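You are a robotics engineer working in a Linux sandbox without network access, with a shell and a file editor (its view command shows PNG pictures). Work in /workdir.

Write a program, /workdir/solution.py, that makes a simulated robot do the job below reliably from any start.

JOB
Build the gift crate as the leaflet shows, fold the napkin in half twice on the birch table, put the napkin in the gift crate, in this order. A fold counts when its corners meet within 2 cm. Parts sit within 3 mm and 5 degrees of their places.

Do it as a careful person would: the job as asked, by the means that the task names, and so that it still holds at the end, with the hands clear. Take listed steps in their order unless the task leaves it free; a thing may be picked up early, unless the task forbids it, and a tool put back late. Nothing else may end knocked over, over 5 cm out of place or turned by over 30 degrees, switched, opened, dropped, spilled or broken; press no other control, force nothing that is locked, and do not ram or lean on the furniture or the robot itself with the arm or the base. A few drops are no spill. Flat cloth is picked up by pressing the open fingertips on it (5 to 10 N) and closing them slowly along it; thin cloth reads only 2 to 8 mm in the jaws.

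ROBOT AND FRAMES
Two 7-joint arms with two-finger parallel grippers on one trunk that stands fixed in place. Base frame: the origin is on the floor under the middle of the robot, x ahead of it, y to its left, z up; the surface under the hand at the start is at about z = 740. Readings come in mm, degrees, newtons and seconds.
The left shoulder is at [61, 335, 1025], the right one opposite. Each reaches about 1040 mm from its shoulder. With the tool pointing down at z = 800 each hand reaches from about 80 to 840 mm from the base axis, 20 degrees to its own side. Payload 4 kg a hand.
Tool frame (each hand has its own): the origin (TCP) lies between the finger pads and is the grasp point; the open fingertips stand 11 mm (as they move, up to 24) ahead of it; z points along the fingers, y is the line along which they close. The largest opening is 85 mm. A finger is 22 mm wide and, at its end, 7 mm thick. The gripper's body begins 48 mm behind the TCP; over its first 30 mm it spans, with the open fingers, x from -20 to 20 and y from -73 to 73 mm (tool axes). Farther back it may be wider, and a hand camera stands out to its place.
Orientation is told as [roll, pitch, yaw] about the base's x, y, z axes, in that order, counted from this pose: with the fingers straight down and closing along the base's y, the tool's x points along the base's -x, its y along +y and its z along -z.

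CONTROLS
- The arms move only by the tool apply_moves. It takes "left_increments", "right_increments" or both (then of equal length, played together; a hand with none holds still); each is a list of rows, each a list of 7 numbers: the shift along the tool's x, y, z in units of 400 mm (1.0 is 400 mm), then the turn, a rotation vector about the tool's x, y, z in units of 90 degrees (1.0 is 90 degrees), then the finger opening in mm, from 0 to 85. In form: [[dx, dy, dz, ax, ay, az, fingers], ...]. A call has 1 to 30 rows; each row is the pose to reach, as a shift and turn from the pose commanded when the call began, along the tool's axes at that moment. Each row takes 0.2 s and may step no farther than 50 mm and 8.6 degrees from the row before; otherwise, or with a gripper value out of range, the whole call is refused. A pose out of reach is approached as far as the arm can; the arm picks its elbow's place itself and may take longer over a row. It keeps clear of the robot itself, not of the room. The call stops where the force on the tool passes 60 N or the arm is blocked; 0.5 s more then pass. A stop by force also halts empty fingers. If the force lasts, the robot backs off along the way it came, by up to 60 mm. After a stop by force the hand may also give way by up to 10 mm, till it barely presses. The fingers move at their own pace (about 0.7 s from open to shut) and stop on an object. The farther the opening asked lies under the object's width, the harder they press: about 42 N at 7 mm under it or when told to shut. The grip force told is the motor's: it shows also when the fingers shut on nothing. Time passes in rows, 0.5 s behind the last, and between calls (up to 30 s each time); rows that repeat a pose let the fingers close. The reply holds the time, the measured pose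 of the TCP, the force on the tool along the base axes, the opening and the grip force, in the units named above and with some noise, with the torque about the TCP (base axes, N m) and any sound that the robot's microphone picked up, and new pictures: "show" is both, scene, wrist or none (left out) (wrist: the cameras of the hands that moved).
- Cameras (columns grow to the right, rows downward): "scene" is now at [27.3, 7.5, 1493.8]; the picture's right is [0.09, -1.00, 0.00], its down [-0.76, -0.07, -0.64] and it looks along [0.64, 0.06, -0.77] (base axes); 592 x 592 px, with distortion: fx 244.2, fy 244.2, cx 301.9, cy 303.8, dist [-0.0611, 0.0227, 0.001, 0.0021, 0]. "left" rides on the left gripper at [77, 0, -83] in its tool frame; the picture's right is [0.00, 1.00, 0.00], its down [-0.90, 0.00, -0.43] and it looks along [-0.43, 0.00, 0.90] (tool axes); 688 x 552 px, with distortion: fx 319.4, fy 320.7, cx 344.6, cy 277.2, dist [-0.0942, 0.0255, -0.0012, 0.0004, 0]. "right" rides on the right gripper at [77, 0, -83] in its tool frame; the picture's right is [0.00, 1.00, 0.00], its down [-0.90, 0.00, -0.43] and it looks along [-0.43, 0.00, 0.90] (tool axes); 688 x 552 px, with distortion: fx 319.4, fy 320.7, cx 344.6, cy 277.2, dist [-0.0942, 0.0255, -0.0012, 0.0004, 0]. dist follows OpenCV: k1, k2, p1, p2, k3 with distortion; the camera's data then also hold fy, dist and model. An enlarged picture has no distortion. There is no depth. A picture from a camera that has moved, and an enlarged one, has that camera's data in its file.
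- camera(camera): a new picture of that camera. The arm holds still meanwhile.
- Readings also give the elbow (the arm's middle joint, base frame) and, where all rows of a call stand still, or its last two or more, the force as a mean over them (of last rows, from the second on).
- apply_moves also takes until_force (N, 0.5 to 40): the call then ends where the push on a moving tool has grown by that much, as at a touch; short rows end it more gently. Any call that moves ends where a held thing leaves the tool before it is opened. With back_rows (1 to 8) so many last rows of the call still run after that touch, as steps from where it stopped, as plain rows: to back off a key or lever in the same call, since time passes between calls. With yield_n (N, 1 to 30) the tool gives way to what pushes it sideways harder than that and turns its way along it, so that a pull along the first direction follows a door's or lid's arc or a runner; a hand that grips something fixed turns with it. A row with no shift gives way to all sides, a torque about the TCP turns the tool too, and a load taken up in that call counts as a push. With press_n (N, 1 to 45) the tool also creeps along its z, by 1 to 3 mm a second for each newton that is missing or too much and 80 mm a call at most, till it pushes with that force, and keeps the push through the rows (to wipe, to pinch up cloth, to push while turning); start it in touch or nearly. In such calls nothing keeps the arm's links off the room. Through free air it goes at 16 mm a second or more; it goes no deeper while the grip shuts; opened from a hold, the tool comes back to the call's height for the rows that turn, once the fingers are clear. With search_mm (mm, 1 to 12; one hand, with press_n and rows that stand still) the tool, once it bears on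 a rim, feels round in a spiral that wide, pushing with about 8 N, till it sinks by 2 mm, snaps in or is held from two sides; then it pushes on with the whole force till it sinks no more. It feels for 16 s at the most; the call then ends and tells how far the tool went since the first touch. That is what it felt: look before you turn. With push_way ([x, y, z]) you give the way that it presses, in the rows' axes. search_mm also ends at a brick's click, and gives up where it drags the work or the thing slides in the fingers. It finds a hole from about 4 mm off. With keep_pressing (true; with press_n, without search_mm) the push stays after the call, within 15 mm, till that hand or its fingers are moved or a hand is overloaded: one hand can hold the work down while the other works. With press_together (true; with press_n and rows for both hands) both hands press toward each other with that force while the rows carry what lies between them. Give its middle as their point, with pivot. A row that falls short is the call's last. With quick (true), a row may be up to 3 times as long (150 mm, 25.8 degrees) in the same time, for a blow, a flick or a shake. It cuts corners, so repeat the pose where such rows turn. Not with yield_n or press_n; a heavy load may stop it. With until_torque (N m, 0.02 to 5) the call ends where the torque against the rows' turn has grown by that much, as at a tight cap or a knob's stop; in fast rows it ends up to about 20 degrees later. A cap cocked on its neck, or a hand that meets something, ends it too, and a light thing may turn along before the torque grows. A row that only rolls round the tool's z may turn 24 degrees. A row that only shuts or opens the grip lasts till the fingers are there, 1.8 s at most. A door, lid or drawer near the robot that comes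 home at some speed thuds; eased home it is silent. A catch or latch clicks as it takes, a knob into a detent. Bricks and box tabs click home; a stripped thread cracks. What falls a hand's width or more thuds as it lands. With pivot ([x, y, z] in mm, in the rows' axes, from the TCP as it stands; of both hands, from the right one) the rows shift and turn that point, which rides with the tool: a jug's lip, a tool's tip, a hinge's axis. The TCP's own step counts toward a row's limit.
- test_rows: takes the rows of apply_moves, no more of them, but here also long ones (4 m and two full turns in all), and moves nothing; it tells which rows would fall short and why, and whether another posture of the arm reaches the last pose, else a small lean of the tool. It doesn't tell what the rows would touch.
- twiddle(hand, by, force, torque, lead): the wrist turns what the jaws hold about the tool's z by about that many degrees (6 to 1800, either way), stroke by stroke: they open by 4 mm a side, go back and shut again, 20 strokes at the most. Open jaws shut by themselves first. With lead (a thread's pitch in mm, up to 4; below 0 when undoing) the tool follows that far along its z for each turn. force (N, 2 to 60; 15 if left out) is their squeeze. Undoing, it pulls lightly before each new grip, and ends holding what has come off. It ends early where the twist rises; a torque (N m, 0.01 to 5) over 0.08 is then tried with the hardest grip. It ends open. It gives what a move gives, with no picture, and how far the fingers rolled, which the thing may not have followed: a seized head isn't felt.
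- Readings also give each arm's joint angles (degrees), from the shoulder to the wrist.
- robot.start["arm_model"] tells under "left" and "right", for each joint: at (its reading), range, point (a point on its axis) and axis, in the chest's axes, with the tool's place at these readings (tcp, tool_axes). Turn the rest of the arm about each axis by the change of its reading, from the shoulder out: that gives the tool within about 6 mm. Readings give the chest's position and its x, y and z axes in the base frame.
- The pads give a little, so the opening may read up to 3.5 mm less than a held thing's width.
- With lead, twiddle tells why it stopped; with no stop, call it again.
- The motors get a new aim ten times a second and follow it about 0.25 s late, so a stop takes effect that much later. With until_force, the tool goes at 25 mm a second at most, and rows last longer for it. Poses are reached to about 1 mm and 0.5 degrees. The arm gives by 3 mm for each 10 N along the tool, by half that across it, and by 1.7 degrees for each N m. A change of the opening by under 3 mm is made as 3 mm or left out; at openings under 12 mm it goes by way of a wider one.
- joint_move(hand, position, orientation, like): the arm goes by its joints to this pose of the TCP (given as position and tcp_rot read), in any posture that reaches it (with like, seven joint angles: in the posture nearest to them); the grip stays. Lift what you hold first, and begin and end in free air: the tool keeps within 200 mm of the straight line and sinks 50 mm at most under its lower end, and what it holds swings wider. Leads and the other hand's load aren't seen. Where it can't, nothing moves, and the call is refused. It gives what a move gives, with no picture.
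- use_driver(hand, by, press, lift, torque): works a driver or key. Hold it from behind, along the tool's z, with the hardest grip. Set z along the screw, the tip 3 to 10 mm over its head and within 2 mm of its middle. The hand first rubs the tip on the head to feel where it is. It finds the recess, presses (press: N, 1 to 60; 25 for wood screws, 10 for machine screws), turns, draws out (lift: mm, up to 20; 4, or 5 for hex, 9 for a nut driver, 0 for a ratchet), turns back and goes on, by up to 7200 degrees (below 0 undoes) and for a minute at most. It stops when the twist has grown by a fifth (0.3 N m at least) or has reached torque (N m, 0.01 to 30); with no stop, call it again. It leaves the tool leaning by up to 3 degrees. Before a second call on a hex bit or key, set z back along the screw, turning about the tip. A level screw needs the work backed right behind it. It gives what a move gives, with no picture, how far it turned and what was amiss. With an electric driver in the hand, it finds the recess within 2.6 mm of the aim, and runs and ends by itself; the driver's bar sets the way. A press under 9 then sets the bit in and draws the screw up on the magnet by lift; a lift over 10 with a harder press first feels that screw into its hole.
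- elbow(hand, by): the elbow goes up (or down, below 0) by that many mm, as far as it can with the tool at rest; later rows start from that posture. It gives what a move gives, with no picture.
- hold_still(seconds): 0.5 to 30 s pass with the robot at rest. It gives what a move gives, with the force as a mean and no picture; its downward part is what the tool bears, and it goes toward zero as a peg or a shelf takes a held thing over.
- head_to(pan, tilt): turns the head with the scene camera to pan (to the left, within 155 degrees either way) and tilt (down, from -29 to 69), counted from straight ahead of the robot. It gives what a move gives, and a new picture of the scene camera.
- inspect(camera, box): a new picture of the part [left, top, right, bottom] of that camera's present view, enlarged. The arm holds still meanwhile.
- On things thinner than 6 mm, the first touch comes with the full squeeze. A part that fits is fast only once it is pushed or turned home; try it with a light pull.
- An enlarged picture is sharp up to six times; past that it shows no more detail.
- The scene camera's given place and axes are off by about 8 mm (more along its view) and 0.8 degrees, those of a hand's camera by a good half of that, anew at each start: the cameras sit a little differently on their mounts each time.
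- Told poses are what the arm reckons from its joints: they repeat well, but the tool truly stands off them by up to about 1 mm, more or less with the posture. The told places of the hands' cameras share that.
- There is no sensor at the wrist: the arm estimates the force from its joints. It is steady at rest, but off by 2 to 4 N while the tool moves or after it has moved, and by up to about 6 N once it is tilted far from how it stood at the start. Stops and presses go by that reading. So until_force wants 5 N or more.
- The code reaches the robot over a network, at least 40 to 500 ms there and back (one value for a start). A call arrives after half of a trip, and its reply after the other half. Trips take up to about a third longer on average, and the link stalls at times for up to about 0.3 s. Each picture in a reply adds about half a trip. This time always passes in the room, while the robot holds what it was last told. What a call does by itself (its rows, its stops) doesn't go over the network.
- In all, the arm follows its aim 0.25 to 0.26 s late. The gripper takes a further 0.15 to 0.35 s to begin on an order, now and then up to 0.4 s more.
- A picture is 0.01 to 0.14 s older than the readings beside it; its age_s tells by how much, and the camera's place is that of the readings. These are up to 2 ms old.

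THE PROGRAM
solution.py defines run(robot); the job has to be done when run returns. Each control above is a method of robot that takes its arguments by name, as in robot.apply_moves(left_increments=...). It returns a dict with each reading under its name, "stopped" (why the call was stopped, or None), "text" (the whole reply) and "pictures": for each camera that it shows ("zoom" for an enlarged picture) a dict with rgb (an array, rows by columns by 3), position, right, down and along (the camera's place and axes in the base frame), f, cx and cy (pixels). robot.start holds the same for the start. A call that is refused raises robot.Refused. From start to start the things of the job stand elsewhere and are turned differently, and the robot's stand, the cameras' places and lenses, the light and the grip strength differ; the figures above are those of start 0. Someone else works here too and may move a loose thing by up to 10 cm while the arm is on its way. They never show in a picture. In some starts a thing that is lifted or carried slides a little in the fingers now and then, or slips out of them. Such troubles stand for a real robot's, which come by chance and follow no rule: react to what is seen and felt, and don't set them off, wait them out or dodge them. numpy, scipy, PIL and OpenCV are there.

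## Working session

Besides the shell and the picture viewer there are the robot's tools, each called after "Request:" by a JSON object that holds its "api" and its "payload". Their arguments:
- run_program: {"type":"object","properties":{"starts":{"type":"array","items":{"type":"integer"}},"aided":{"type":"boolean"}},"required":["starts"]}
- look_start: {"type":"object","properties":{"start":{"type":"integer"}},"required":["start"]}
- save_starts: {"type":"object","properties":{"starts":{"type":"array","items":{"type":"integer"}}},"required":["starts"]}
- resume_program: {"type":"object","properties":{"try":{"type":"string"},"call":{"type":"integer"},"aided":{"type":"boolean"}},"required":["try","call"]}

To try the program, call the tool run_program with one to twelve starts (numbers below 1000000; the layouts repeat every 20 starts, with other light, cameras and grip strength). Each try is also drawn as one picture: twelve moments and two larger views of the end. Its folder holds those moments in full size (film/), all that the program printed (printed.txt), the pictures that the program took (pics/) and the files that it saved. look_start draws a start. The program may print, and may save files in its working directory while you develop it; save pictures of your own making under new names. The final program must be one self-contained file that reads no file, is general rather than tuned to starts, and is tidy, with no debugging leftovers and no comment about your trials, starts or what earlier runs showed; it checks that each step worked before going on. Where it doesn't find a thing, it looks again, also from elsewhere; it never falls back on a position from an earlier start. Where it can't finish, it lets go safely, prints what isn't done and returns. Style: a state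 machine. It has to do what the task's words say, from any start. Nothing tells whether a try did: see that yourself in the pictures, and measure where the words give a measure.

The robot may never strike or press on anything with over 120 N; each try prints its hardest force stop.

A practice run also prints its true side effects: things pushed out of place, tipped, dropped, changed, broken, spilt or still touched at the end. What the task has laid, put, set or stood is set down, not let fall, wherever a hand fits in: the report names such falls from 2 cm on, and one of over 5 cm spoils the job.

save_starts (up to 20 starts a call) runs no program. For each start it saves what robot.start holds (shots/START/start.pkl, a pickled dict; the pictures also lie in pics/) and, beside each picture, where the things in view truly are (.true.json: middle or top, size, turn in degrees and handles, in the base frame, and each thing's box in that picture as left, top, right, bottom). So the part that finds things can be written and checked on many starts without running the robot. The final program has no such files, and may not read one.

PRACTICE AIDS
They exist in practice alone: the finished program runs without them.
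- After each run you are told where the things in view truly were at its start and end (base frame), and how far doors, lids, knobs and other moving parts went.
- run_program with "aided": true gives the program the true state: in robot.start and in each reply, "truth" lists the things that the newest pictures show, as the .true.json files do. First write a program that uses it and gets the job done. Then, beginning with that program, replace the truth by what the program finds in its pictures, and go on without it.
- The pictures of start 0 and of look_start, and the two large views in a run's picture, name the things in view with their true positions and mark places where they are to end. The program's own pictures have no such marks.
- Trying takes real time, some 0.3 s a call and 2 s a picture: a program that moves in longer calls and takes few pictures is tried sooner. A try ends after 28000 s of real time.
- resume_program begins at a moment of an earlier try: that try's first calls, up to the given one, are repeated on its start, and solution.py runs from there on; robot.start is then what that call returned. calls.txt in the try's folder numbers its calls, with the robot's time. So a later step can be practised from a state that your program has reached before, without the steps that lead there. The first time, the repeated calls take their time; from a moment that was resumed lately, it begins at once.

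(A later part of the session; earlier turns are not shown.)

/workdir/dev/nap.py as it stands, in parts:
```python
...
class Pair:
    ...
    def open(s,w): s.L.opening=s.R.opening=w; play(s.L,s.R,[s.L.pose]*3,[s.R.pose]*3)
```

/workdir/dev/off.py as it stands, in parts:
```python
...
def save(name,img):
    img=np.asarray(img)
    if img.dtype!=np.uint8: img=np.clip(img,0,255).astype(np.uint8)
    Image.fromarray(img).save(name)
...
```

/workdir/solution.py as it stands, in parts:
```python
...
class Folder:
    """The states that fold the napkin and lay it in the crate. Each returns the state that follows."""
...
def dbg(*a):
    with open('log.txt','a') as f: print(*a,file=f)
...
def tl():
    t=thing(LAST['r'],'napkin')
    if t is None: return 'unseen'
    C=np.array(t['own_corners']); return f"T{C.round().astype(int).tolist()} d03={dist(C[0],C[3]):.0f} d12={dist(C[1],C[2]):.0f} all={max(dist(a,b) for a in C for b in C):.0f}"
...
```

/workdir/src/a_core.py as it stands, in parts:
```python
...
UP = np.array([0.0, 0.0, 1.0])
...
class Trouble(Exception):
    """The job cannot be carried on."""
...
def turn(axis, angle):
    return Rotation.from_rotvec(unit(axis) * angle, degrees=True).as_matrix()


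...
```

```bash
cd /workdir && grep -n -E "camera|look" runs/143_start407/calls.txt | sed -n '60,100p' | cut -c1-100; ls runs/143_start407/pics/*.png | wc -l; ls runs/143_start407/pics/*_left.png | head -60 | xargs -n1 basename | tr '\n' ' '
```

```text
308:308 515.9 s camera
313:313 522.3 s camera
317:317 532.6 s camera
319:319 535.8 s camera
321:321 538.1 s camera
323:323 541.8 s camera
325:325 545.4 s camera
327:327 547.9 s camera
329:329 552.9 s camera
331:331 555.7 s camera
342:342 587.2 s camera
363:363 631.9 s camera
380:380 667.3 s camera
385:385 677.5 s camera
409:409 738.0 s camera
411:411 742.3 s camera
429:429 780.7 s camera
431:431 784.9 s camera
452:452 826.0 s camera
454:454 830.2 s camera
469:469 861.8 s camera
481:481 884.1 s camera
484:484 887.7 s camera
487:487 890.6 s camera
506:506 931.4 s camera
527:527 973.8 s camera
530:530 976.9 s camera
549:549 1019.3 s camera
570:570 1063.9 s camera
573:573 1067.5 s camera
591:591 1107.9 s camera
608:608 1146.6 s camera
611:611 1149.7 s camera
633:633 1195.2 s camera
652:652 1237.6 s camera
655:655 1240.7 s camera
677:677 1286.0 s camera
697:697 1327.4 s camera
700:700 1330.3 s camera
719:719 1373.4 s camera
735:735 1410.3 s camera
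106
000_left.png 359_left.png 362_left.png 364_left.png 366_left.png 368_left.png 370_left.png 372_left.png 374_left.png 386_left.png 409_left.png 427_left.png 432_left.png 457_left.png 459_left.png 478_left.png 481_left.png 502_left.png 505_left.png 520_left.png 533_left.png 536_left.png 539_left.png 559_left.png 581_left.png 584_left.png 603_left.png 625_left.png 628_left.png 647_left.png 665_left.png 668_left.png 690_left.png 710_left.png 713_left.png 736_left.png 757_left.png 760_left.png 779_left.png 796_left.png 799_left.png 821_left.png 843_left.png 
```

```bash
cd /workdir && python3 - <<'F'
from PIL import Image
ims=[Image.open(f'runs/143_start407/pics/{n}_left.png') for n in ('457','459','478','502','505','520')]
W,H=ims[0].size
s=Image.new('RGB',(W*3,H*2))
for i,m in enumerate(ims): s.paste(m,((i%3)*W,(i//3)*H))
s.save('v/a407.png')
F
```

```text
(no output)
```

View /workdir/v/a407.png

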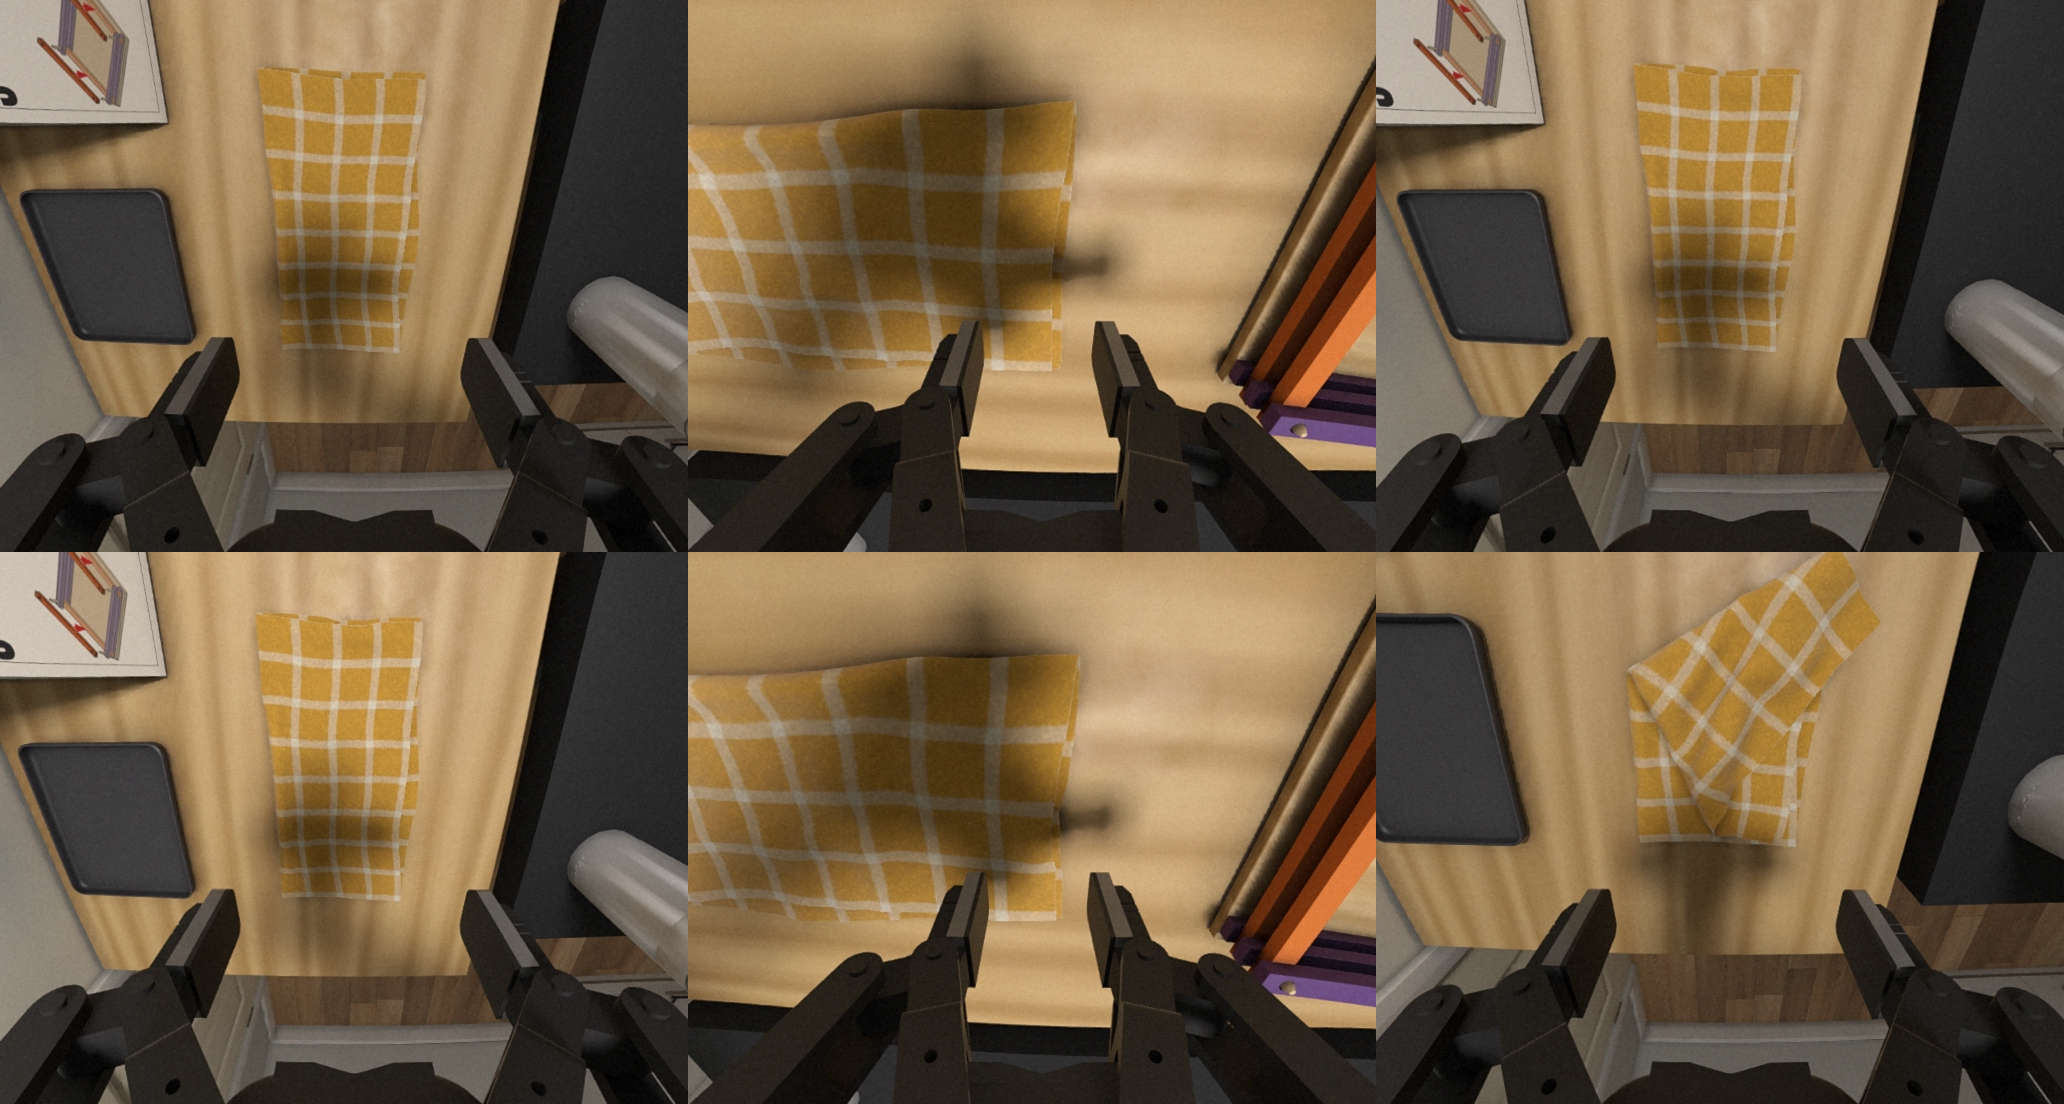

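```bash
cd /workdir && ls -t dev | head -30 | tr '\n' ' '; echo; cat dev/e73.py; echo ------; cat dev/e72.py; echo -----; cat dev/util.py; grep -n "FIELD\b.*=\|STRIPE.*=\|NAPKIN_SIDE.*=" src/*.py | head; grep -l SAVED dev/e*.py | sort -V | tail -3
```

```text
seq e73.py t32.py strip.py e72.py t31.py evar.py t30.py t29.py u2 e71.py t28.py t27.py t26.py t25.py e70.py t24.py t23.py t22.py e67.py lib57.py e66.py ik.py fold sheet.py e65.py lib56.py e64.py e63.py lib55.py 
def tc(robot): return ''
def mark(robot,name): pass
------
FOUR_LAYERS=(2.65,12)
_su=Folder.shove_up
def shove_up(self,*a):
    r=_su(self,*a); v=self.left.look(); self.left.look_closer(v,np.array([self.left.tip]),60); return r
Folder.shove_up=shove_up
def run(robot):
    w,f=restore(robot); w.table_z=740.0
    f.fold_lane=max(w.crate.pegs()[:,1].max()+225,230); f.lies_at=f.from_edge(190,f.fold_lane,0); f.folds=1
    drive(w,f.pinch_half)
-----
def thing(r,name):
    for t in r.get('truth',[]):
        if t['name']==name and 'centre' in t: return t
def nap(r):
    t=thing(r,'napkin')
    return None if t is None else (np.array(t['own_corners']).astype(int).tolist(),t['top_z'],t['lies_open'])
def dbg(*a):
    with open('log.txt','a') as f: print(*a,file=f)
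def st(h): return f"t={h.reply['time_s']} {h.side} p={h.position} rot={h.reply[h.side+'_tcp_rot']} F={h.reply[h.side+'_ft_force']} w={h.width} q={np.round(h.joints).astype(int).tolist()} stop={h.stopped and h.stopped[:90]}"
np.set_printoptions(precision=2,suppress=True,linewidth=200)
def tc(robot):
    if 'truth' not in robot.start: return ''
    _seen(robot.camera(camera='scene')); return tl()
LAST={}
def _seen(r):
    LAST['r']=r; return r
def tl():
    t=thing(LAST['r'],'napkin')
    if t is None: return 'unseen'
    C=np.array(t['own_corners']); return f"T{C.round().astype(int).tolist()} d03={dist(C[0],C[3]):.0f} d12={dist(C[1],C[2]):.0f} all={max(dist(a,b) for a in C for b in C):.0f}"
def drive(work,state):
    try:
        while state:
            work.visits[state.__name__] += 1
            if work.visits[state.__name__] > 8: raise Trouble(f"{state.__name__} keeps failing")
            try:
                dbg('-', state.__name__); state = state()
            except Interrupted as why:
                dbg('INTERRUPTED', why); state = state.__self__.recover
    except Trouble as trouble:
        dbg('TROUBLE',trouble)
def restore(robot,built=0):
    w=Work(robot); w.built=built
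    c=thing(robot.camera(camera='scene'),'gift crate')
    S=min(SAVED,key=lambda s:dist(s['crate'][0][:2],c['centre'][:2])) if c else SAVED[0]
    w.crate=Crate(*S['crate']); w.stand=Stand(*S['stand']); f=Folder(w)
    if S['mount']:
        w.left.mount=np.array(S['mount']); w.left.cast=np.array(S['cast']); f.near_edge,f.left_edge,f.lane=S['edges']; f.tray=Tray(*S['tray'])
        w.right.mount=np.array(S['mountR']); w.right.cast=np.array(S['castR']); dbg('mount',w.right.mount,w.right.cast)
        dbg('mount L',w.left.mount); dbg('cast',w.left.cast); dbg('edges',*S['edges']); dbg('tray',f.tray.middle,f.tray.yaw)
    return w,f
def spy(robot,P,half=90):
    v=View(robot.camera(camera='scene')['pictures']['scene'])
    u,w=v.project(np.array(P,float)); u=np.clip(u,half,592-half); w=np.clip(w,half,592-half)
    robot.inspect(camera='scene',box=[int(u-half),int(w-half),int(u+half),int(w+half)])
def shake(carry,v,n=2,hold=2):
    rows=[]
    for k in range(n):
        for sg in (1,-1): rows+=[carry.poses(carry.stop+np.r_[np.array(v)*sg,0,0,0])]*hold
    rows+=[carry.poses(carry.stop)]*4
    s=command_all(dict(zip(carry.hands,zip(*rows))),quick=True); dbg('shake',v,hold,s,[h.width for h in carry.hands],tc(carry.hands[0].robot))
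def corners(robot): return np.array(thing(robot.camera(camera='scene'),'napkin')['own_corners'],float)
def unpinch(f,hands,opening,press=5):
    rows=[[0.0]*6+[float(x)] for x in (0,0,*np.arange(12,opening+1,3),opening,opening)]
    r=f.work.robot.apply_moves(**{h.side+'_increments':rows for h in hands},**({'press_n':press} if press else {}))
    for h in hands: h.note(r); h.opening=opening
def mark(robot,name): dbg('MARK',name,robot.hold_still(seconds=0.5)['time_s'])
def ts(robot,slat):
    if 'truth' not in robot.start or slat is None: return ''
    T=[t for t in LAST['r'].get('truth',[]) if t['name']==slat.colour+' slat']
    if not T: return 'unseen'
    t=min(T,key=lambda t:dist(t['centre'],slat.middle)); e=(slat.middle-UP*4.5-t['centre'])@slat.axes()
    return f"ERR {e.round(1)} dyaw {nearest_turn(yaw_of(slat.along)-t['yaw'],0,180):.1f} tilt {np.degrees(slat.along[2]):.0f}/{t['tilt']} z{t['foot_top_z']}"
src/d_cloth.py:5:FIELD, STRIPE = 32.5, 7.5       # the check has 8 by 8 yellow fields and white stripes; two stripes are hems
src/d_cloth.py:6:NAPKIN_SIDE = 318.0
dev/e62.py
```

```bash
cd /workdir && for r in 126 127 128 129 130 131 132 133 134 135 136 137 138 139 140 141 142 143; do d=$(ls -d runs/${r}_* | head -1); echo $r $(ls -d runs/${r}_* | wc -l) $(date -r $d/calls.txt +%H:%M) $(wc -l < $d/calls.txt); done; cat src/d_cloth.py
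```

```text
126 1 00:00 221
127 1 00:00 561
128 1 00:00 531
129 1 00:00 532
130 1 00:00 583
131 12 00:00 133
132 1 00:00 518
133 1 00:00 547
134 12 00:00 556
135 1 00:00 544
136 12 00:00 496
137 12 00:00 533
138 12 00:00 535
139 12 00:00 176
140 12 00:00 668
141 1 00:00 470
142 12 00:00 588
143 12 00:00 465


# ---------------------------------------------------------------- seeing the napkin

FIELD, STRIPE = 32.5, 7.5       # the check has 8 by 8 yellow fields and white stripes; two stripes are hems
NAPKIN_SIDE = 318.0
QUARTER_SIDE = 149.0            # when folded twice, and without its hems
TRAY_SIZE, TRAY_HEIGHT = np.array([170.0, 200.0]), 16.0


def yellow(view, points):
    """How surely (0 to 1) the points show the napkin's yellow fields."""
    red, blue = view.tints(points)
    return ramp(blue, -0.38, -0.6) * ramp(red, 0.55, 0.45) * view.shows(points)


def table_edge(view, inside, outward, length, grain):
    """How far outward from a point on the table its edge lies: the first step in colour sharper than its grain."""
    steps = np.arange(0, length, 1.0)
    points = inside + steps[:, None, None] * outward + np.arange(-70, 70, 4.0)[:, None] * np.cross(UP, outward)
    colours = view.colours(points)
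    change = np.median((colours[:-6] - colours[6:]) * view.shows(points[6:])[..., None], 1)
    change = ndimage.gaussian_filter1d(change, 1.5, axis=0)
    sharpness = np.linalg.norm(change, axis=1) / np.linalg.norm(colours[0].mean(0))
    first = np.argmax(sharpness >= min(grain, sharpness.max()))
    dbg('edge step', round(sharpness[first:first + 9].max(), 2), round(sharpness[:max(1, first - 6)].max(), 2))
    return float(steps[first + np.argmax(sharpness[first:first + 9])] + 3)


class Tray:
    def __init__(self, middle, yaw):
        self.middle, self.yaw = np.array(middle, float), float(yaw)

    def gap_to(self, points):
        """From the rim outward; below 0 inside."""
        beyond = abs((np.asarray(points) - self.middle) @ turn(UP, self.yaw))[..., :2] - TRAY_SIZE / 2
        return np.linalg.norm(np.maximum(beyond, 0), axis=-1) + np.minimum(beyond.max(-1), 0)


def find_tray(view, about, reach):
    """The tray, full or empty, by its rim against the wood."""
    grid = Grid(about - reach - 150, about + reach + 150, about[2], 1.5)
    blue = view.tints(grid.points)[1]
    wood = ramp(blue, -0.06, -0.16) * ramp(blue, -0.62, -0.5) * view.shows(grid.points)
    other = (1 - wood) * view.shows(grid.points)
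    shares = np.linspace(-0.8, 0.8, 14)[:, None]
    near = np.linalg.norm(grid.points - about, axis=-1) <= reach
    best = (-1.0, None)
    for yaw in np.arange(-45, 45, 1.5):
        outward = np.repeat([heading(yaw + side)[:2] for side in range(0, 360, 90)], len(shares), 0)
        rim = (outward @ turn(UP, yaw)[:2, :2] + np.tile(shares, (4, 1)) * (outward @ turn(UP, yaw - 90)[:2, :2]))
        rim = rim * TRAY_SIZE / 2 @ turn(UP, -yaw)[:2, :2]
        fits = near * (slid_mean(other, (rim - 2.5 * outward) / grid.step)
                       + slid_mean(wood, (rim + 3.5 * outward) / grid.step) - 1)
        if fits.max() > best[0]:
            best = (float(fits.max()), Tray(grid.point(peak(fits)), yaw))
    return best[1]


class Cloth:
    """The napkin in a picture, taken to lie level. The outline runs round its yellow fields."""

    def __init__(self, view, grid, allowed):
        self.view, self.grid = view, grid
        self.yellow = yellow(view, grid.points) * allowed
        fields = ndimage.binary_opening(self.yellow > 0.5, iterations=2).astype(np.uint8)
        disc = cv2.getStructuringElement(cv2.MORPH_ELLIPSE, (int(24 / grid.step) | 1,) * 2)
        joined = cv2.morphologyEx(fields, cv2.MORPH_CLOSE, disc, borderValue=0)
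        contours = cv2.findContours(joined, cv2.RETR_EXTERNAL, cv2.CHAIN_APPROX_NONE)[0]
        contour = max(contours, key=cv2.contourArea, default=np.zeros((1, 1, 2), np.int32))
        self.mask = cv2.fillPoly(np.zeros_like(fields), [contour], 1) > 0
        inside, outside = (ndimage.distance_transform_edt(part, grid.step) for part in (self.mask, ~self.mask))
        self.depth = inside - outside
        self.area = self.mask.sum() * grid.step ** 2
        self.middle = grid.points[self.mask].mean(0)
        self.yaw = self.weave()
        self.ahead, self.aside = heading(self.yaw), heading(self.yaw + 90)
        _, _, boxes, middles = cv2.connectedComponentsWithStats(fields * self.mask, connectivity=4)
        sizes = boxes[:, cv2.CC_STAT_AREA] * (grid.step / FIELD) ** 2
        self.fields = self.lattice(grid.point(middles[(sizes > 0.5) & (sizes < 1.3), ::-1]))
        self.count = int(np.isfinite(self.fields[..., 0]).sum())

    @property
    def found(self):
        return self.area > 5000

    @property
    def folds(self):
        """1 for a half that lies across, 2 for a quarter, and 0 for any other shape."""
        depth, width = self.size(self.ahead), self.size(self.aside)
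        if not 120 < depth < 185 or self.area < 0.8 * depth * width:
            return 0
        return 1 if 270 < width < 330 else 2 if 120 < width < 185 else 0

    def weave(self):
        """The yaw, within 45 degrees of 0, along which the stripes run."""
        along_x, along_y = np.gradient(ndimage.gaussian_filter(self.yellow, 2 / self.grid.step))
        slopes = (along_x + 1j * along_y)[self.mask]
        return float(np.degrees(np.angle((slopes ** 4 / (abs(slopes) ** 2 + 1e-9)).sum())) / 4)

    def lattice(self, middles):
        """The fields' middles in rows (away from the robot) and columns (to its left); NaN where none fits in."""
        best = {}
        for first in np.argsort(np.linalg.norm(middles - self.middle, axis=1))[:6]:
            found, queue = {(0, 0): first}, [(0, 0)]
            for row, column in queue:
                for more_rows, more_columns in ((1, 0), (-1, 0), (0, 1), (0, -1)):
                    cell = (row + more_rows, column + more_columns)
                    expected = middles[found[row, column]] + 38 * (more_rows * self.ahead + more_columns * self.aside)
                    gaps = np.linalg.norm(middles - expected, axis=1)
                    if cell not in found and gaps.min() < 11 and gaps.argmin() not in found.values():
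                        found[cell] = gaps.argmin()
                        queue.append(cell)
            best = max(best, found, key=len)
        fields = np.full((41, 41, 3), np.nan)
        for (row, column), k in best.items():
            fields[row + 20, column + 20] = middles[k]
        seen = np.isfinite(fields[..., 0])
        return fields[seen.sum(1) >= 3][:, seen.sum(0) >= 2]

    def farthest(self, yaw, inset, least_x=0.0):
        """Of the points that lie so far inside the outline, the farthest in a direction."""
        points = self.grid.points[self.depth >= min(inset, self.depth.max())]
        points = points[points[:, 0] >= min(least_x, points[:, 0].max())]
        return points[np.argmax(points @ heading(yaw))]

    def profile(self, image, point, way, steps, half_width):
        """An image's values along a strip, row by row."""
        aside = np.linspace(-half_width, half_width, 9)[:, None, None] * np.cross(UP, way)
        return self.grid.read(image.astype(np.float32), point + aside + steps[:, None] * way)

    def border(self, point, outward, half_width=14.0):
        """Where the outline lies, seen from a point in the given direction."""
        steps = np.arange(-60, 340, 0.5)
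        inside = self.profile(self.mask, point, outward, steps, half_width) > 0.5
        return point + outward * np.percentile(np.where(inside, steps, steps[0]).max(1), 65)

    def size(self, way):
        return dist(self.border(self.middle, way, 40), self.border(self.middle, -way, 40))

    def stripe(self, point, across, reach=19.0):
        """The middle of the white stripe that lies nearest to a point, across the given direction."""
        steps = np.arange(-reach - 6, reach + 6, 0.5)
        white = 1 - np.median(self.profile(self.yellow, point, across, steps, 11), 0)
        rough = steps[np.argmax(ndimage.gaussian_filter1d(white, 5) * (abs(steps) <= reach))]
        return point + across * np.average(steps, weights=white * (abs(steps - rough) < 7) + 1e-9)

    def to_hem(self, way):
        """Of a direction and its opposite, the one in which the napkin ends with a white stripe."""
        def whiteness(outward):
            starts = self.middle + np.linspace(-0.3, 0.3, 9)[:, None] * np.cross(UP, way) * self.size(np.cross(UP, way))
            edges = np.array([self.border(start, outward, 5) for start in starts])
            return np.median(self.view.tints(edges + outward * 5)[1] - self.view.tints(edges + outward * 14)[1])

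        dbg('hem', way, whiteness(way), whiteness(-way))
        return max((way, -way), key=whiteness)

    def still_shows_in(self, view, last_y=np.inf):
        """Whether the napkin lies where it did, as far as another picture shows."""
        points, depth = self.grid.points[::3, ::3], self.depth[::3, ::3]
        brightness, blue = view.colours(points)[..., 0], view.tints(points)[1]
        clear = view.shows(points) & (unit(view.position - points)[..., 2] > 0.6)
        clear &= (depth > -50) & (points[..., 1] < last_y)
        clear &= brightness > 0.45 * np.percentile(np.append(brightness[clear], 0), 90)
        wood = np.percentile(np.append(blue[clear & (depth < -14)], -0.2), 70)
        bare = ndimage.binary_opening(clear & (blue > wood - 0.07), np.ones((6, 6))) & (depth > 10)
        stray = ndimage.binary_opening(clear & (yellow(view, points) > 0.5), np.ones((3, 3))) & (depth < -14)
        dbg('still', bare.sum(), stray.sum())
        return bare.sum() + stray.sum() < 25
```

```bash
cd /workdir && cat dev/e70.py; echo ----; cat dev/e71.py; echo ---; tail -30 runs/139_start347/solution.py; grep -E "^(plough [0-9]|ends)" runs/139_*/log.txt | cut -c1-140
```

```text
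_cal=calibrate_on_pegs
def calibrate_on_pegs(views,crate): return _cal(views,crate)[0],0.0
COND=[((17,17),(1,4.5)),((17,22),(1,4.5)),((17,17),(1,0)),((17,22),(1,0))]
N=[0]
_pm=Folder.pinch_middle; _lh=Folder.lay_half
def pinch_middle(self):
    global PINCH_INSETS,SKEW
    self.work.visits.clear()
    N[0]+=1
    if N[0]>14: raise Trouble('enough')
    PINCH_INSETS,SKEW=COND[(N[0]+ORDER.index(self.work.layout))%4]; dbg('COND',PINCH_INSETS,SKEW)
    return _pm(self)
M=[0]
def lay_half(self):
    M[0]+=1
    if M[0]>=7: return _lh(self)
    carry, start = self.carry, self.carry.middle
    carry.go((start + UP * 20, carry.yaw, min(309 + STRETCH - sum(PINCH_INSETS), carry.span + STRETCH)), (start + UP * 40,))
    carry.go((start + UP * 4,))
    unpinch(self,self.hands,33)
    self.withdraw()
    return self.spread_far if M[0] in (3,6) else self.pinch_middle
Folder.pinch_middle=pinch_middle; Folder.lay_half=lay_half
Folder.slide_to_edge=lambda self: (self.survey(self.lies_at + [0, 30, 0], 200, 5), None)[1]
----
_cal=calibrate_on_pegs
def calibrate_on_pegs(views,crate): return _cal(views,crate)[0],0.0
---
    x=f.near_edge+to[0]; y=f.lane+to[1]
    f.pull(f.over_table(*crest[:2],45),f.over_table(*(crest-ahead*70)[:2],35),f.over_table(x,y,25),f.over_table(x,y,5))
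    f.let_go(left,opening=40); dbg('pulled',x,y,tc(robot))
def run(robot):
    w,f=quick(robot); k=w.layout
    V=VARS[(ORDER.index(k) if k in ORDER else 0)%len(VARS)]; globals().update(V); dbg('VAR',k,V)
    w.locate_crate=lambda *a: None
    drive(w,f.get_to_know)
def calibrate_on_pegs(views, crate, built=0):
    """A camera's mount error, from pictures of a crate whose pose is about known, and the pegs' fit in the poorest."""
    values = np.zeros(10)
    for reach in (14, 4, 2):
        seen = [fit_crate([view], crate, built, reach, range(4)) for view in views]
        pixels = [view.project(found.pegs() + UP * PEG_HEIGHT) for view, (found, _) in zip(views, seen)]

        def errors(values):
            tips = Crate(crate.middle + values[6:9], crate.yaw + values[9]).pegs() + UP * PEG_HEIGHT
            for view in views:
                view.set_mount(values[:6])
            missed = [view.project(tips) - found for view, found in zip(views, pixels)]
            return np.concatenate([np.ravel(missed), values / [10, 10, 10, 1, 1, 1, 4, 4, 3, 1]])

        values = optimize.least_squares(errors, values, loss="cauchy", f_scale=reach / 2).x
        dbg('pegs', values, np.std(errors(values)[:-10]))
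    return values[:6], min(fits.mean() for _, fits in seen)


_cal=calibrate_on_pegs
def calibrate_on_pegs(views,crate): return _cal(views,crate)[0],0.0
ORDER=list(range(20)); VARS=[dict(FLIP=1,FROM_CORNER=56),dict(FLIP=0,FROM_CORNER=70),dict(FLIP=1,FROM_CORNER=66)]
runs/139_start340/log.txt:ends [array([446.95, 453.57, 743.  ]), array([439.14, 137.66, 743.  ])] recess 3.9
runs/139_start340/log.txt:plough 4.3 [440.6 162.8 740.8] T[[374, 452, 743], [383, 137, 743], [387, 134, 741], [374, 452, 741]] d03=2 d12=5 a
runs/139_start341/log.txt:ends [array([393.26, 489.72, 743.  ]), array([387.33, 179.77, 743.  ])] recess 0.2
runs/139_start341/log.txt:plough 4.4 [388.2 203.9 740.8] T[[325, 497, 741], [329, 177, 741], [337, 176, 741], [324, 495, 741]] d03=2 d12=8 a
runs/139_start342/log.txt:ends [array([390.26, 485.6 , 743.  ]), array([382.58, 163.69, 743.  ])] recess 7.3
runs/139_start342/log.txt:plough 4.8 [384.1 190.9 741.2] T[[322, 482, 743], [329, 166, 759], [331, 160, 741], [319, 479, 741]] d03=5 d12=19 
runs/139_start343/log.txt:ends [array([398.98, 381.95, 743.  ]), array([392.38,  64.99, 743.  ])] recess 7.7
runs/139_start343/log.txt:plough 3.4 [393.6  91.5 741.1] T[[330, 383, 742], [328, 69, 761], [363, 68, 741], [324, 373, 741]] d03=12 d12=40 a
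runs/139_start347/log.txt:ends [array([396.07, 390.72, 743.  ]), array([388.23,  71.81, 743.  ])] recess 5.7
runs/139_start347/log.txt:plough 8.6 [388.8  97.7 740.6] T[[323, 391, 742], [328, 72, 741], [331, 68, 741], [324, 387, 741]] d03=4 d12=5 all
runs/139_start347/log.txt:ends [array([395.66, 386.76, 743.  ]), array([388.17,  71.85, 743.  ])] recess 2.1
runs/139_start347/log.txt:plough 9.4 [388.8  92.9 740.8] T[[323, 388, 742], [332, 68, 742], [331, 63, 741], [324, 384, 741]] d03=4 d12=5 all
runs/139_start347/log.txt:ends [array([395.4 , 383.57, 743.  ]), array([388.45,  68.64, 743.  ])] recess 1.6
runs/139_start347/log.txt:plough 3.1 [389.1  88.6 740.9] T[[320, 382, 743], [344, 64, 761], [352, 64, 758], [322, 379, 741]] d03=4 d12=9 all
runs/139_start348/log.txt:ends [array([395.05, 443.8 , 743.  ]), array([387.31, 131.89, 743.  ])] recess 2.5
runs/139_start348/log.txt:plough 7.6 [389.2 155.1 741.1] T[[324, 447, 742], [329, 128, 741], [330, 128, 741], [324, 446, 741]] d03=1 d12=1 a
runs/139_start348/log.txt:ends [array([394.78, 439.6 , 743.  ]), array([387.68, 130.67, 743.  ])] recess 0.4
runs/139_start348/log.txt:plough 7.6 [389.  149.5 741.1] T[[323, 443, 742], [330, 122, 741], [329, 123, 741], [324, 442, 741]] d03=2 d12=1 a
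runs/139_start348/log.txt:ends [array([394.29, 435.54, 743.  ]), array([388.61, 126.49, 743.  ])] recess 0.3
runs/139_start348/log.txt:plough 3.1 [390.2 145.  741.2] T[[321, 436, 742], [352, 126, 779], [353, 129, 771], [323, 436, 741]] d03=2 d12=9 a
runs/139_start352/log.txt:ends [array([444.39, 390.39, 743.  ]), array([436.84,  71.47, 743.  ])] recess 4.2
runs/139_start352/log.txt:plough 3.3 [439.7  95.2 741.4] T[[373, 388, 742], [380, 70, 743], [384, 66, 741], [373, 385, 741]] d03=3 d12=6 all
runs/139_start354/log.txt:ends [array([495.1, 387.5, 743. ]), array([489.87,  71.84, 743.  ])] recess 5.2
runs/139_start354/log.txt:plough 2.6 [491.5  97.4 741.2] T[[426, 389, 742], [424, 77, 764], [435, 67, 741], [426, 387, 741]] d03=2 d12=27 al
runs/139_start354/log.txt:ends [array([494.9 , 383.83, 743.  ]), array([488.28,  75.9 , 743.  ])] recess -2.4
runs/139_start354/log.txt:plough 2.6 [490.2 100.8 740.8] T[[425, 384, 742], [429, 81, 765], [439, 68, 749], [425, 382, 741]] d03=2 d12=23 al
runs/139_start354/log.txt:ends [array([494.67, 378.6 , 743.  ]), array([488.68,  71.66, 743.  ])] recess -2.7
runs/139_start354/log.txt:plough 4.3 [490.6  97.2 741. ] T[[425, 381, 742], [430, 76, 765], [439, 66, 754], [425, 379, 741]] d03=2 d12=17 al
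runs/139_start356/log.txt:ends [array([396.7 , 387.56, 743.  ]), array([388.61,  72.65, 743.  ])] recess 3.1
runs/139_start356/log.txt:plough 8.0 [390.1  94.9 741.2] T[[323, 389, 743], [329, 70, 741], [331, 67, 741], [323, 387, 741]] d03=3 d12=4 all
runs/139_start356/log.txt:ends [array([396.56, 382.71, 743.  ]), array([389.24,  71.78, 743.  ])] recess -0.6
runs/139_start356/log.txt:plough 8.4 [391.2  90.1 741.5] T[[324, 384, 743], [332, 63, 742], [332, 61, 741], [323, 381, 741]] d03=4 d12=2 all
runs/139_start356/log.txt:ends [array([397.05, 378.87, 743.  ]), array([391.51,  66.91, 743.  ])] recess -0.4
runs/139_start356/log.txt:plough 3.2 [393.3  84.7 741.3] T[[323, 379, 743], [337, 57, 742], [337, 55, 741], [322, 376, 741]] d03=4 d12=2 all
runs/139_start357/log.txt:ends [array([390.29, 395.03, 743.  ]), array([383.84,  70.49, 743.  ])] recess 6.9
runs/139_start357/log.txt:plough 3.1 [385.3  96.2 741.1] T[[321, 389, 745], [320, 77, 763], [325, 67, 741], [319, 386, 741]] d03=5 d12=25 al
runs/139_start358/log.txt:ends [array([491.28, 381.81, 743.  ]), array([487.49,  78.84, 743.  ])] recess 1.6
runs/139_start358/log.txt:plough 6.8 [488.3 102.2 740.7] T[[423, 391, 742], [434, 74, 741], [433, 76, 741], [425, 391, 741]] d03=2 d12=2 all
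runs/139_start358/log.txt:ends [array([491.33, 379.87, 743.  ]), array([488.33,  78.88, 743.  ])] recess -2.3
runs/139_start358/log.txt:plough 7.2 [489.5  99.3 740.4] T[[422, 385, 742], [437, 71, 741], [436, 74, 741], [425, 386, 741]] d03=3 d12=3 all
runs/139_start358/log.txt:ends [array([489.95, 374.84, 743.  ]), array([489.33,  74.84, 743.  ])] recess -3.3
runs/139_start358/log.txt:plough 4.4 [490.3  93.1 740.5] T[[421, 382, 742], [433, 66, 741], [434, 69, 741], [424, 384, 742]] d03=4 d12=3 all
runs/139_start359/log.txt:ends [array([448.88, 450.65, 743.  ]), array([442.36, 137.71, 743.  ])] recess 3.3
runs/139_start359/log.txt:plough 3.9 [444.1 163.1 740.5] T[[374, 454, 742], [386, 137, 741], [394, 133, 741], [378, 451, 741]] d03=5 d12=9 a
```

```bash
cd /workdir && n=$(grep -n "^def thing" runs/139_start347/solution.py | cut -d: -f1); tail -n +$n runs/139_start347/solution.py | sed -n '55,140p'; grep -l "def quick" dev/*.py; cat dev/u2 | head -20
```

```text
    r=f.work.robot.apply_moves(**{h.side+'_increments':rows for h in hands},**({'press_n':press} if press else {}))
    for h in hands: h.note(r); h.opening=opening
def mark(robot,name): dbg('MARK',name,robot.hold_still(seconds=0.5)['time_s'])
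def ts(robot,slat):
    if 'truth' not in robot.start or slat is None: return ''
    T=[t for t in LAST['r'].get('truth',[]) if t['name']==slat.colour+' slat']
    if not T: return 'unseen'
    t=min(T,key=lambda t:dist(t['centre'],slat.middle)); e=(slat.middle-UP*4.5-t['centre'])@slat.axes()
    return f"ERR {e.round(1)} dyaw {nearest_turn(yaw_of(slat.along)-t['yaw'],0,180):.1f} tilt {np.degrees(slat.along[2]):.0f}/{t['tilt']} z{t['foot_top_z']}"
LAYOUTS={0: {'crate': ([453.0, -53.0, 751.0], -12.0), 'stand': ([628.3491589986261, -201.34494218417478, 740.0], -1.0), 'tray': ([671.4, 377.2, 756], -10.5), 'edges': (258.0, 635.0)}, 1: {'crate': ([400.0, -20.0, 751.0], 17.0), 'stand': ([572.3491589986261, -172.34494218417478, 740.0], -1.0), 'tray': ([614.9, 460.7, 756], -10.9), 'edges': (208.0, 685.0)}, 2: {'crate': ([412.0, -24.0, 751.0], -12.0), 'stand': ([583.0, -155.0, 740.0], 0.0), 'tray': ([661.6, 435.0, 756], -7.6), 'edges': (208.0, 685.0)}, 3: {'crate': ([391.0, -134.0, 751.0], 6.0), 'stand': ([556.0, -258.0, 740.0], 0.0), 'tray': ([672.0, 364.0, 756], -4.0), 'edges': (208.0, 585.0)}, 4: {'crate': ([381.0, -111.0, 751.0], -16.0), 'stand': ([586.6791697022852, -260.59108978150954, 740.0], 1.0), 'tray': ([590.2, 285.3, 756], -1.0), 'edges': (208.0, 585.0)}, 5: {'crate': ([404.0, -109.0, 751.0], 5.0), 'stand': ([568.3855473947492, -270.1177268673427, 740.0], 2.0), 'tray': ([630.1, 318.7, 756], 27.9), 'edges': (208.0, 585.0)}, 6: {'crate': ([388.0, -170.0, 751.0], -20.0), 'stand': ([587.6791697022852, -304.59108978150954, 740.0], 1.0), 'tray': ([656.7, 242.3, 756], 1.2), 'edges': (208.0, 535.0)}, 7: {'crate': ([413.0, -169.0, 751.0], -10.0), 'stand': ([570.3491589986261, -304.3449421841748, 740.0], -1.0), 'tray': ([675.7, 278.0, 756], -0.7), 'edges': (208.0, 535.0)}, 8: {'crate':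 ([404.0, -46.0, 751.0], -2.0), 'stand': ([569.3491589986261, -148.34494218417478, 740.0], -1.0), 'tray': ([657.5, 410.6, 756], 9.6), 'edges': (208.0, 685.0)}, 9: {'crate': ([464.0, -178.0, 751.0], -6.0), 'stand': ([625.0, -304.0, 740.0], 0.0), 'tray': ([674.5, 351.3, 756], -16.8), 'edges': (258.0, 535.0)}, 10: {'crate': ([420.0, -177.0, 751.0], -8.0), 'stand': ([585.6791697022852, -309.59108978150954, 740.0], 1.0), 'tray': ([659.7, 276.1, 756], -15.7), 'edges': (208.0, 535.0)}, 11: {'crate': ([453.0, -188.0, 751.0], -4.0), 'stand': ([608.6791697022852, -319.59108978150954, 740.0], 1.0), 'tray': ([659.0, 316.3, 756], -1.5), 'edges': (258.0, 535.0)}, 12: {'crate': ([473.0, -202.0, 751.0], 3.0), 'stand': ([622.7277587796988, -302.6264204806775, 740.0], -2.0), 'tray': ([662.3, 290.1, 756], 7.5), 'edges': (258.0, 535.0)}, 13: {'crate': ([437.0, -53.0, 751.0], -2.0), 'stand': ([610.1369024568064, -200.84495836786672, 740.0], -3.0000000000000004), 'tray': ([700.8, 405.0, 756], -22.3), 'edges': (258.0, 635.0)}, 14: {'crate': ([502.0, -185.0, 751.0], 10.0), 'stand': ([669.3491589986261, -313.3449421841748, 740.0], -1.0), 'tray': ([758.6, 266.4, 756], 15.3), 'edges': (308.0, 535.0)}, 15: {'crate': ([433.0, -24.0, 751.0], 4.0), 'stand': ([633.0, -165.0, 740.0], 0.0), 'tray': ([701.5, 443.2, 756], 20.5), 'edges': (258.0, 685.0)}, 16: {'crate': ([396.0, -196.0, 751.0], 4.0), 'stand': ([549.5776838395701, -300.0010984963594, 740.0], -4.0), 'tray': ([639.0, 324.0, 756], -2.8), 'edges': (208.0, 535.0)}, 17: {'crate': ([406.0, -103.0, 751.0], -3.0), 'stand': ([556.6791697022852, -255.59108978150954, 740.0], 1.0), 'tray': ([630.3, 400.7, 756], -20.3), 'edges': (208.0, 585.0)}, 18: {'crate': ([508.0, -194.0, 751.0], -4.0), 'stand': ([658.5776838395701, -305.0010984963594, 740.0], -4.0), 'tray':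 ([757.4, 279.2, 756], 13.6), 'edges': (308.0, 535.0)}, 19: {'crate': ([451.0, -59.0, 751.0], 13.0), 'stand': ([631.1180040788429, -217.5794462290543, 740.0], 3.0000000000000004), 'tray': ([724.1, 340.7, 756], -9.0), 'edges': (258.0, 635.0)}}
def layout(robot):
    c=thing(robot.start,'gift crate') or thing(robot.camera(camera='scene'),'gift crate')
    return min(LAYOUTS,key=lambda s:dist(LAYOUTS[s]['crate'][0][:2],c['centre'][:2]))
def quick(robot,fresh=True):
    w=Work(robot); w.built=0; L,R=w.left,w.right
    if fresh:
        L.rise(1060); L.go((np.array([400, 420, 1080.0]), tool_axes(40)))
        R.rise(1060); R.take_posture(np.array([450, -380, 1060.0]), -90)
    w.layout=layout(robot) if fresh else int(LAY); S=LAYOUTS[w.layout]; w.crate=Crate(*S['crate']); w.stand=Stand(*S['stand']); f=Folder(w)
    f.near_edge,f.left_edge=S['edges']; f.tray=Tray(*S['tray']); crate_end=w.crate.pegs()[:,1].max()+20; f.lane=max(crate_end+215,min(f.left_edge-285,335))
    if fresh: L.take_posture(f.over_table(430,300,320),90)
    return w,f
def scratch(body,fresh=True):
    def run(robot):
        w,f=quick(robot,fresh)
        try: body(w,f,robot)
        except (Interrupted,Trouble) as e:
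            dbg('int',e); [dbg('int',st(h),h.reply[h.side+'_elbow']) for h in f.hands]
            for h in f.hands: dbg('int',[l for l in h.reply['text'].split('\n') if 'row' in l])
            for h in f.hands: h.look()
    return run
def snatch2(f,at,turned,opening,height,to):
    left=f.left; robot=f.work.robot
    ahead, aside = heading(f.tray.yaw), heading(f.tray.yaw + 90)
    crest = f.tray.middle + ahead * at[0] + aside * at[1]
    axes = tool_axes(f.tray.yaw + turned)
    pose = left.within_reach(at_height(crest, f.work.table_z + height),axes)
    f.travel(left, raised(pose, 70), opening); left.go(pose, step=12); left.opening = 0.0
    left.note(robot.apply_moves(left_increments=[[0.0] * 6 + [float(w)] for w in (*range(opening-8,15,-8), 0, 0, 0)]))
    dbg('snatch',at,left.width,left.tip.round(),tc(robot))
    x=f.near_edge+to[0]; y=f.lane+to[1]
    f.pull(f.over_table(*crest[:2],45),f.over_table(*(crest-ahead*70)[:2],35),f.over_table(x,y,25),f.over_table(x,y,5))
    f.let_go(left,opening=40); dbg('pulled',x,y,tc(robot))
def run(robot):
    w,f=quick(robot); k=w.layout
    V=VARS[(ORDER.index(k) if k in ORDER else 0)%len(VARS)]; globals().update(V); dbg('VAR',k,V)
    w.locate_crate=lambda *a: None
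    drive(w,f.get_to_know)
def calibrate_on_pegs(views, crate, built=0):
    """A camera's mount error, from pictures of a crate whose pose is about known, and the pegs' fit in the poorest."""
    values = np.zeros(10)
    for reach in (14, 4, 2):
        seen = [fit_crate([view], crate, built, reach, range(4)) for view in views]
        pixels = [view.project(found.pegs() + UP * PEG_HEIGHT) for view, (found, _) in zip(views, seen)]

        def errors(values):
            tips = Crate(crate.middle + values[6:9], crate.yaw + values[9]).pegs() + UP * PEG_HEIGHT
            for view in views:
                view.set_mount(values[:6])
            missed = [view.project(tips) - found for view, found in zip(views, pixels)]
            return np.concatenate([np.ravel(missed), values / [10, 10, 10, 1, 1, 1, 4, 4, 3, 1]])

        values = optimize.least_squares(errors, values, loss="cauchy", f_scale=reach / 2).x
        dbg('pegs', values, np.std(errors(values)[:-10]))
    return values[:6], min(fits.mean() for _, fits in seen)


_cal=calibrate_on_pegs
def calibrate_on_pegs(views,crate): return _cal(views,crate)[0],0.0
ORDER=list(range(20)); VARS=[dict(FLIP=1,FROM_CORNER=56),dict(FLIP=0,FROM_CORNER=70),dict(FLIP=1,FROM_CORNER=66)]
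dev/lib38.py
python3 dev/uv.py $1 QUARTER slid hang | grep -v "half" | tr -d '\n' | sed 's/start/\nstart/g; s/   */ /g; s/VAR//; s/END[^=]*=/END/; s/han [^=]*=/han/g; s/QUA [^=]*=/QUA/; s/sli [^=]*=/sli/g; s/FROM_CORNER/FC/' | cut -c1-260; echo
```

```bash
cd /workdir && n=$(grep -n "^LAYOUTS" runs/139_start347/solution.py | cut -d: -f1); tail -n +$n runs/139_start347/solution.py | grep -v "^ORDER" > dev/e74.py; cat >> dev/e74.py <<'F'
ORDER=list(range(20)); VARS=[{}]
SH=[('base',0,0,0,7),('o+7',7,0,0,7),('in+7',0,7,0,7),('o-7',-7,0,0,7),('yaw12',0,0,12,7),('in-6',0,-6,0,7)]
N=[0]
_su=Folder.shove_up
def shove_up(self,cloth,edge,outward,inset):
    global PINCH_PRESS
    self.work.visits.clear()
    if N[0]>=10: raise Trouble('enough')
    name,o,di,yaw,PINCH_PRESS=SH[0 if N[0]==0 else (N[0]+self.work.layout)%len(SH)]; N[0]+=1
    r=_su(self,cloth,edge+cloth.ahead*o,turn(UP,yaw)@outward,inset+di)
    dbg('SHOVE',name,self.left.width,tl())
    self.left.width=0.0
    return r
Folder.shove_up=shove_up
F
grep -n "def width" -A3 src/a_core.py; grep -n "self.width" src/a_core.py; bash dev/mk e74; grep -n "built" src/c_crate.py | head -20
```

```text
81:        self.height, self.width = self.rgb.shape[:2]
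115:        return ((px[..., 0] >= margin) & (px[..., 0] < self.width - margin)
209:        self.opening = min(self.width, 85.0)
214:        self.width = reply[self.side + "_grip_width"]
229:        return self.opening == 0 and self.width > 0.9
42:def find_crate(view, grid, built, about_yaw):
51:    steps = range(max(0, built - 4), built)
60:        for side in range(0, 360, 90) if built < 3 else ():
91:def fit_crate(views, crate, built, reach, pegs):
93:    covered = SLAT_HEIGHT * ((built + 1) // 2)
```

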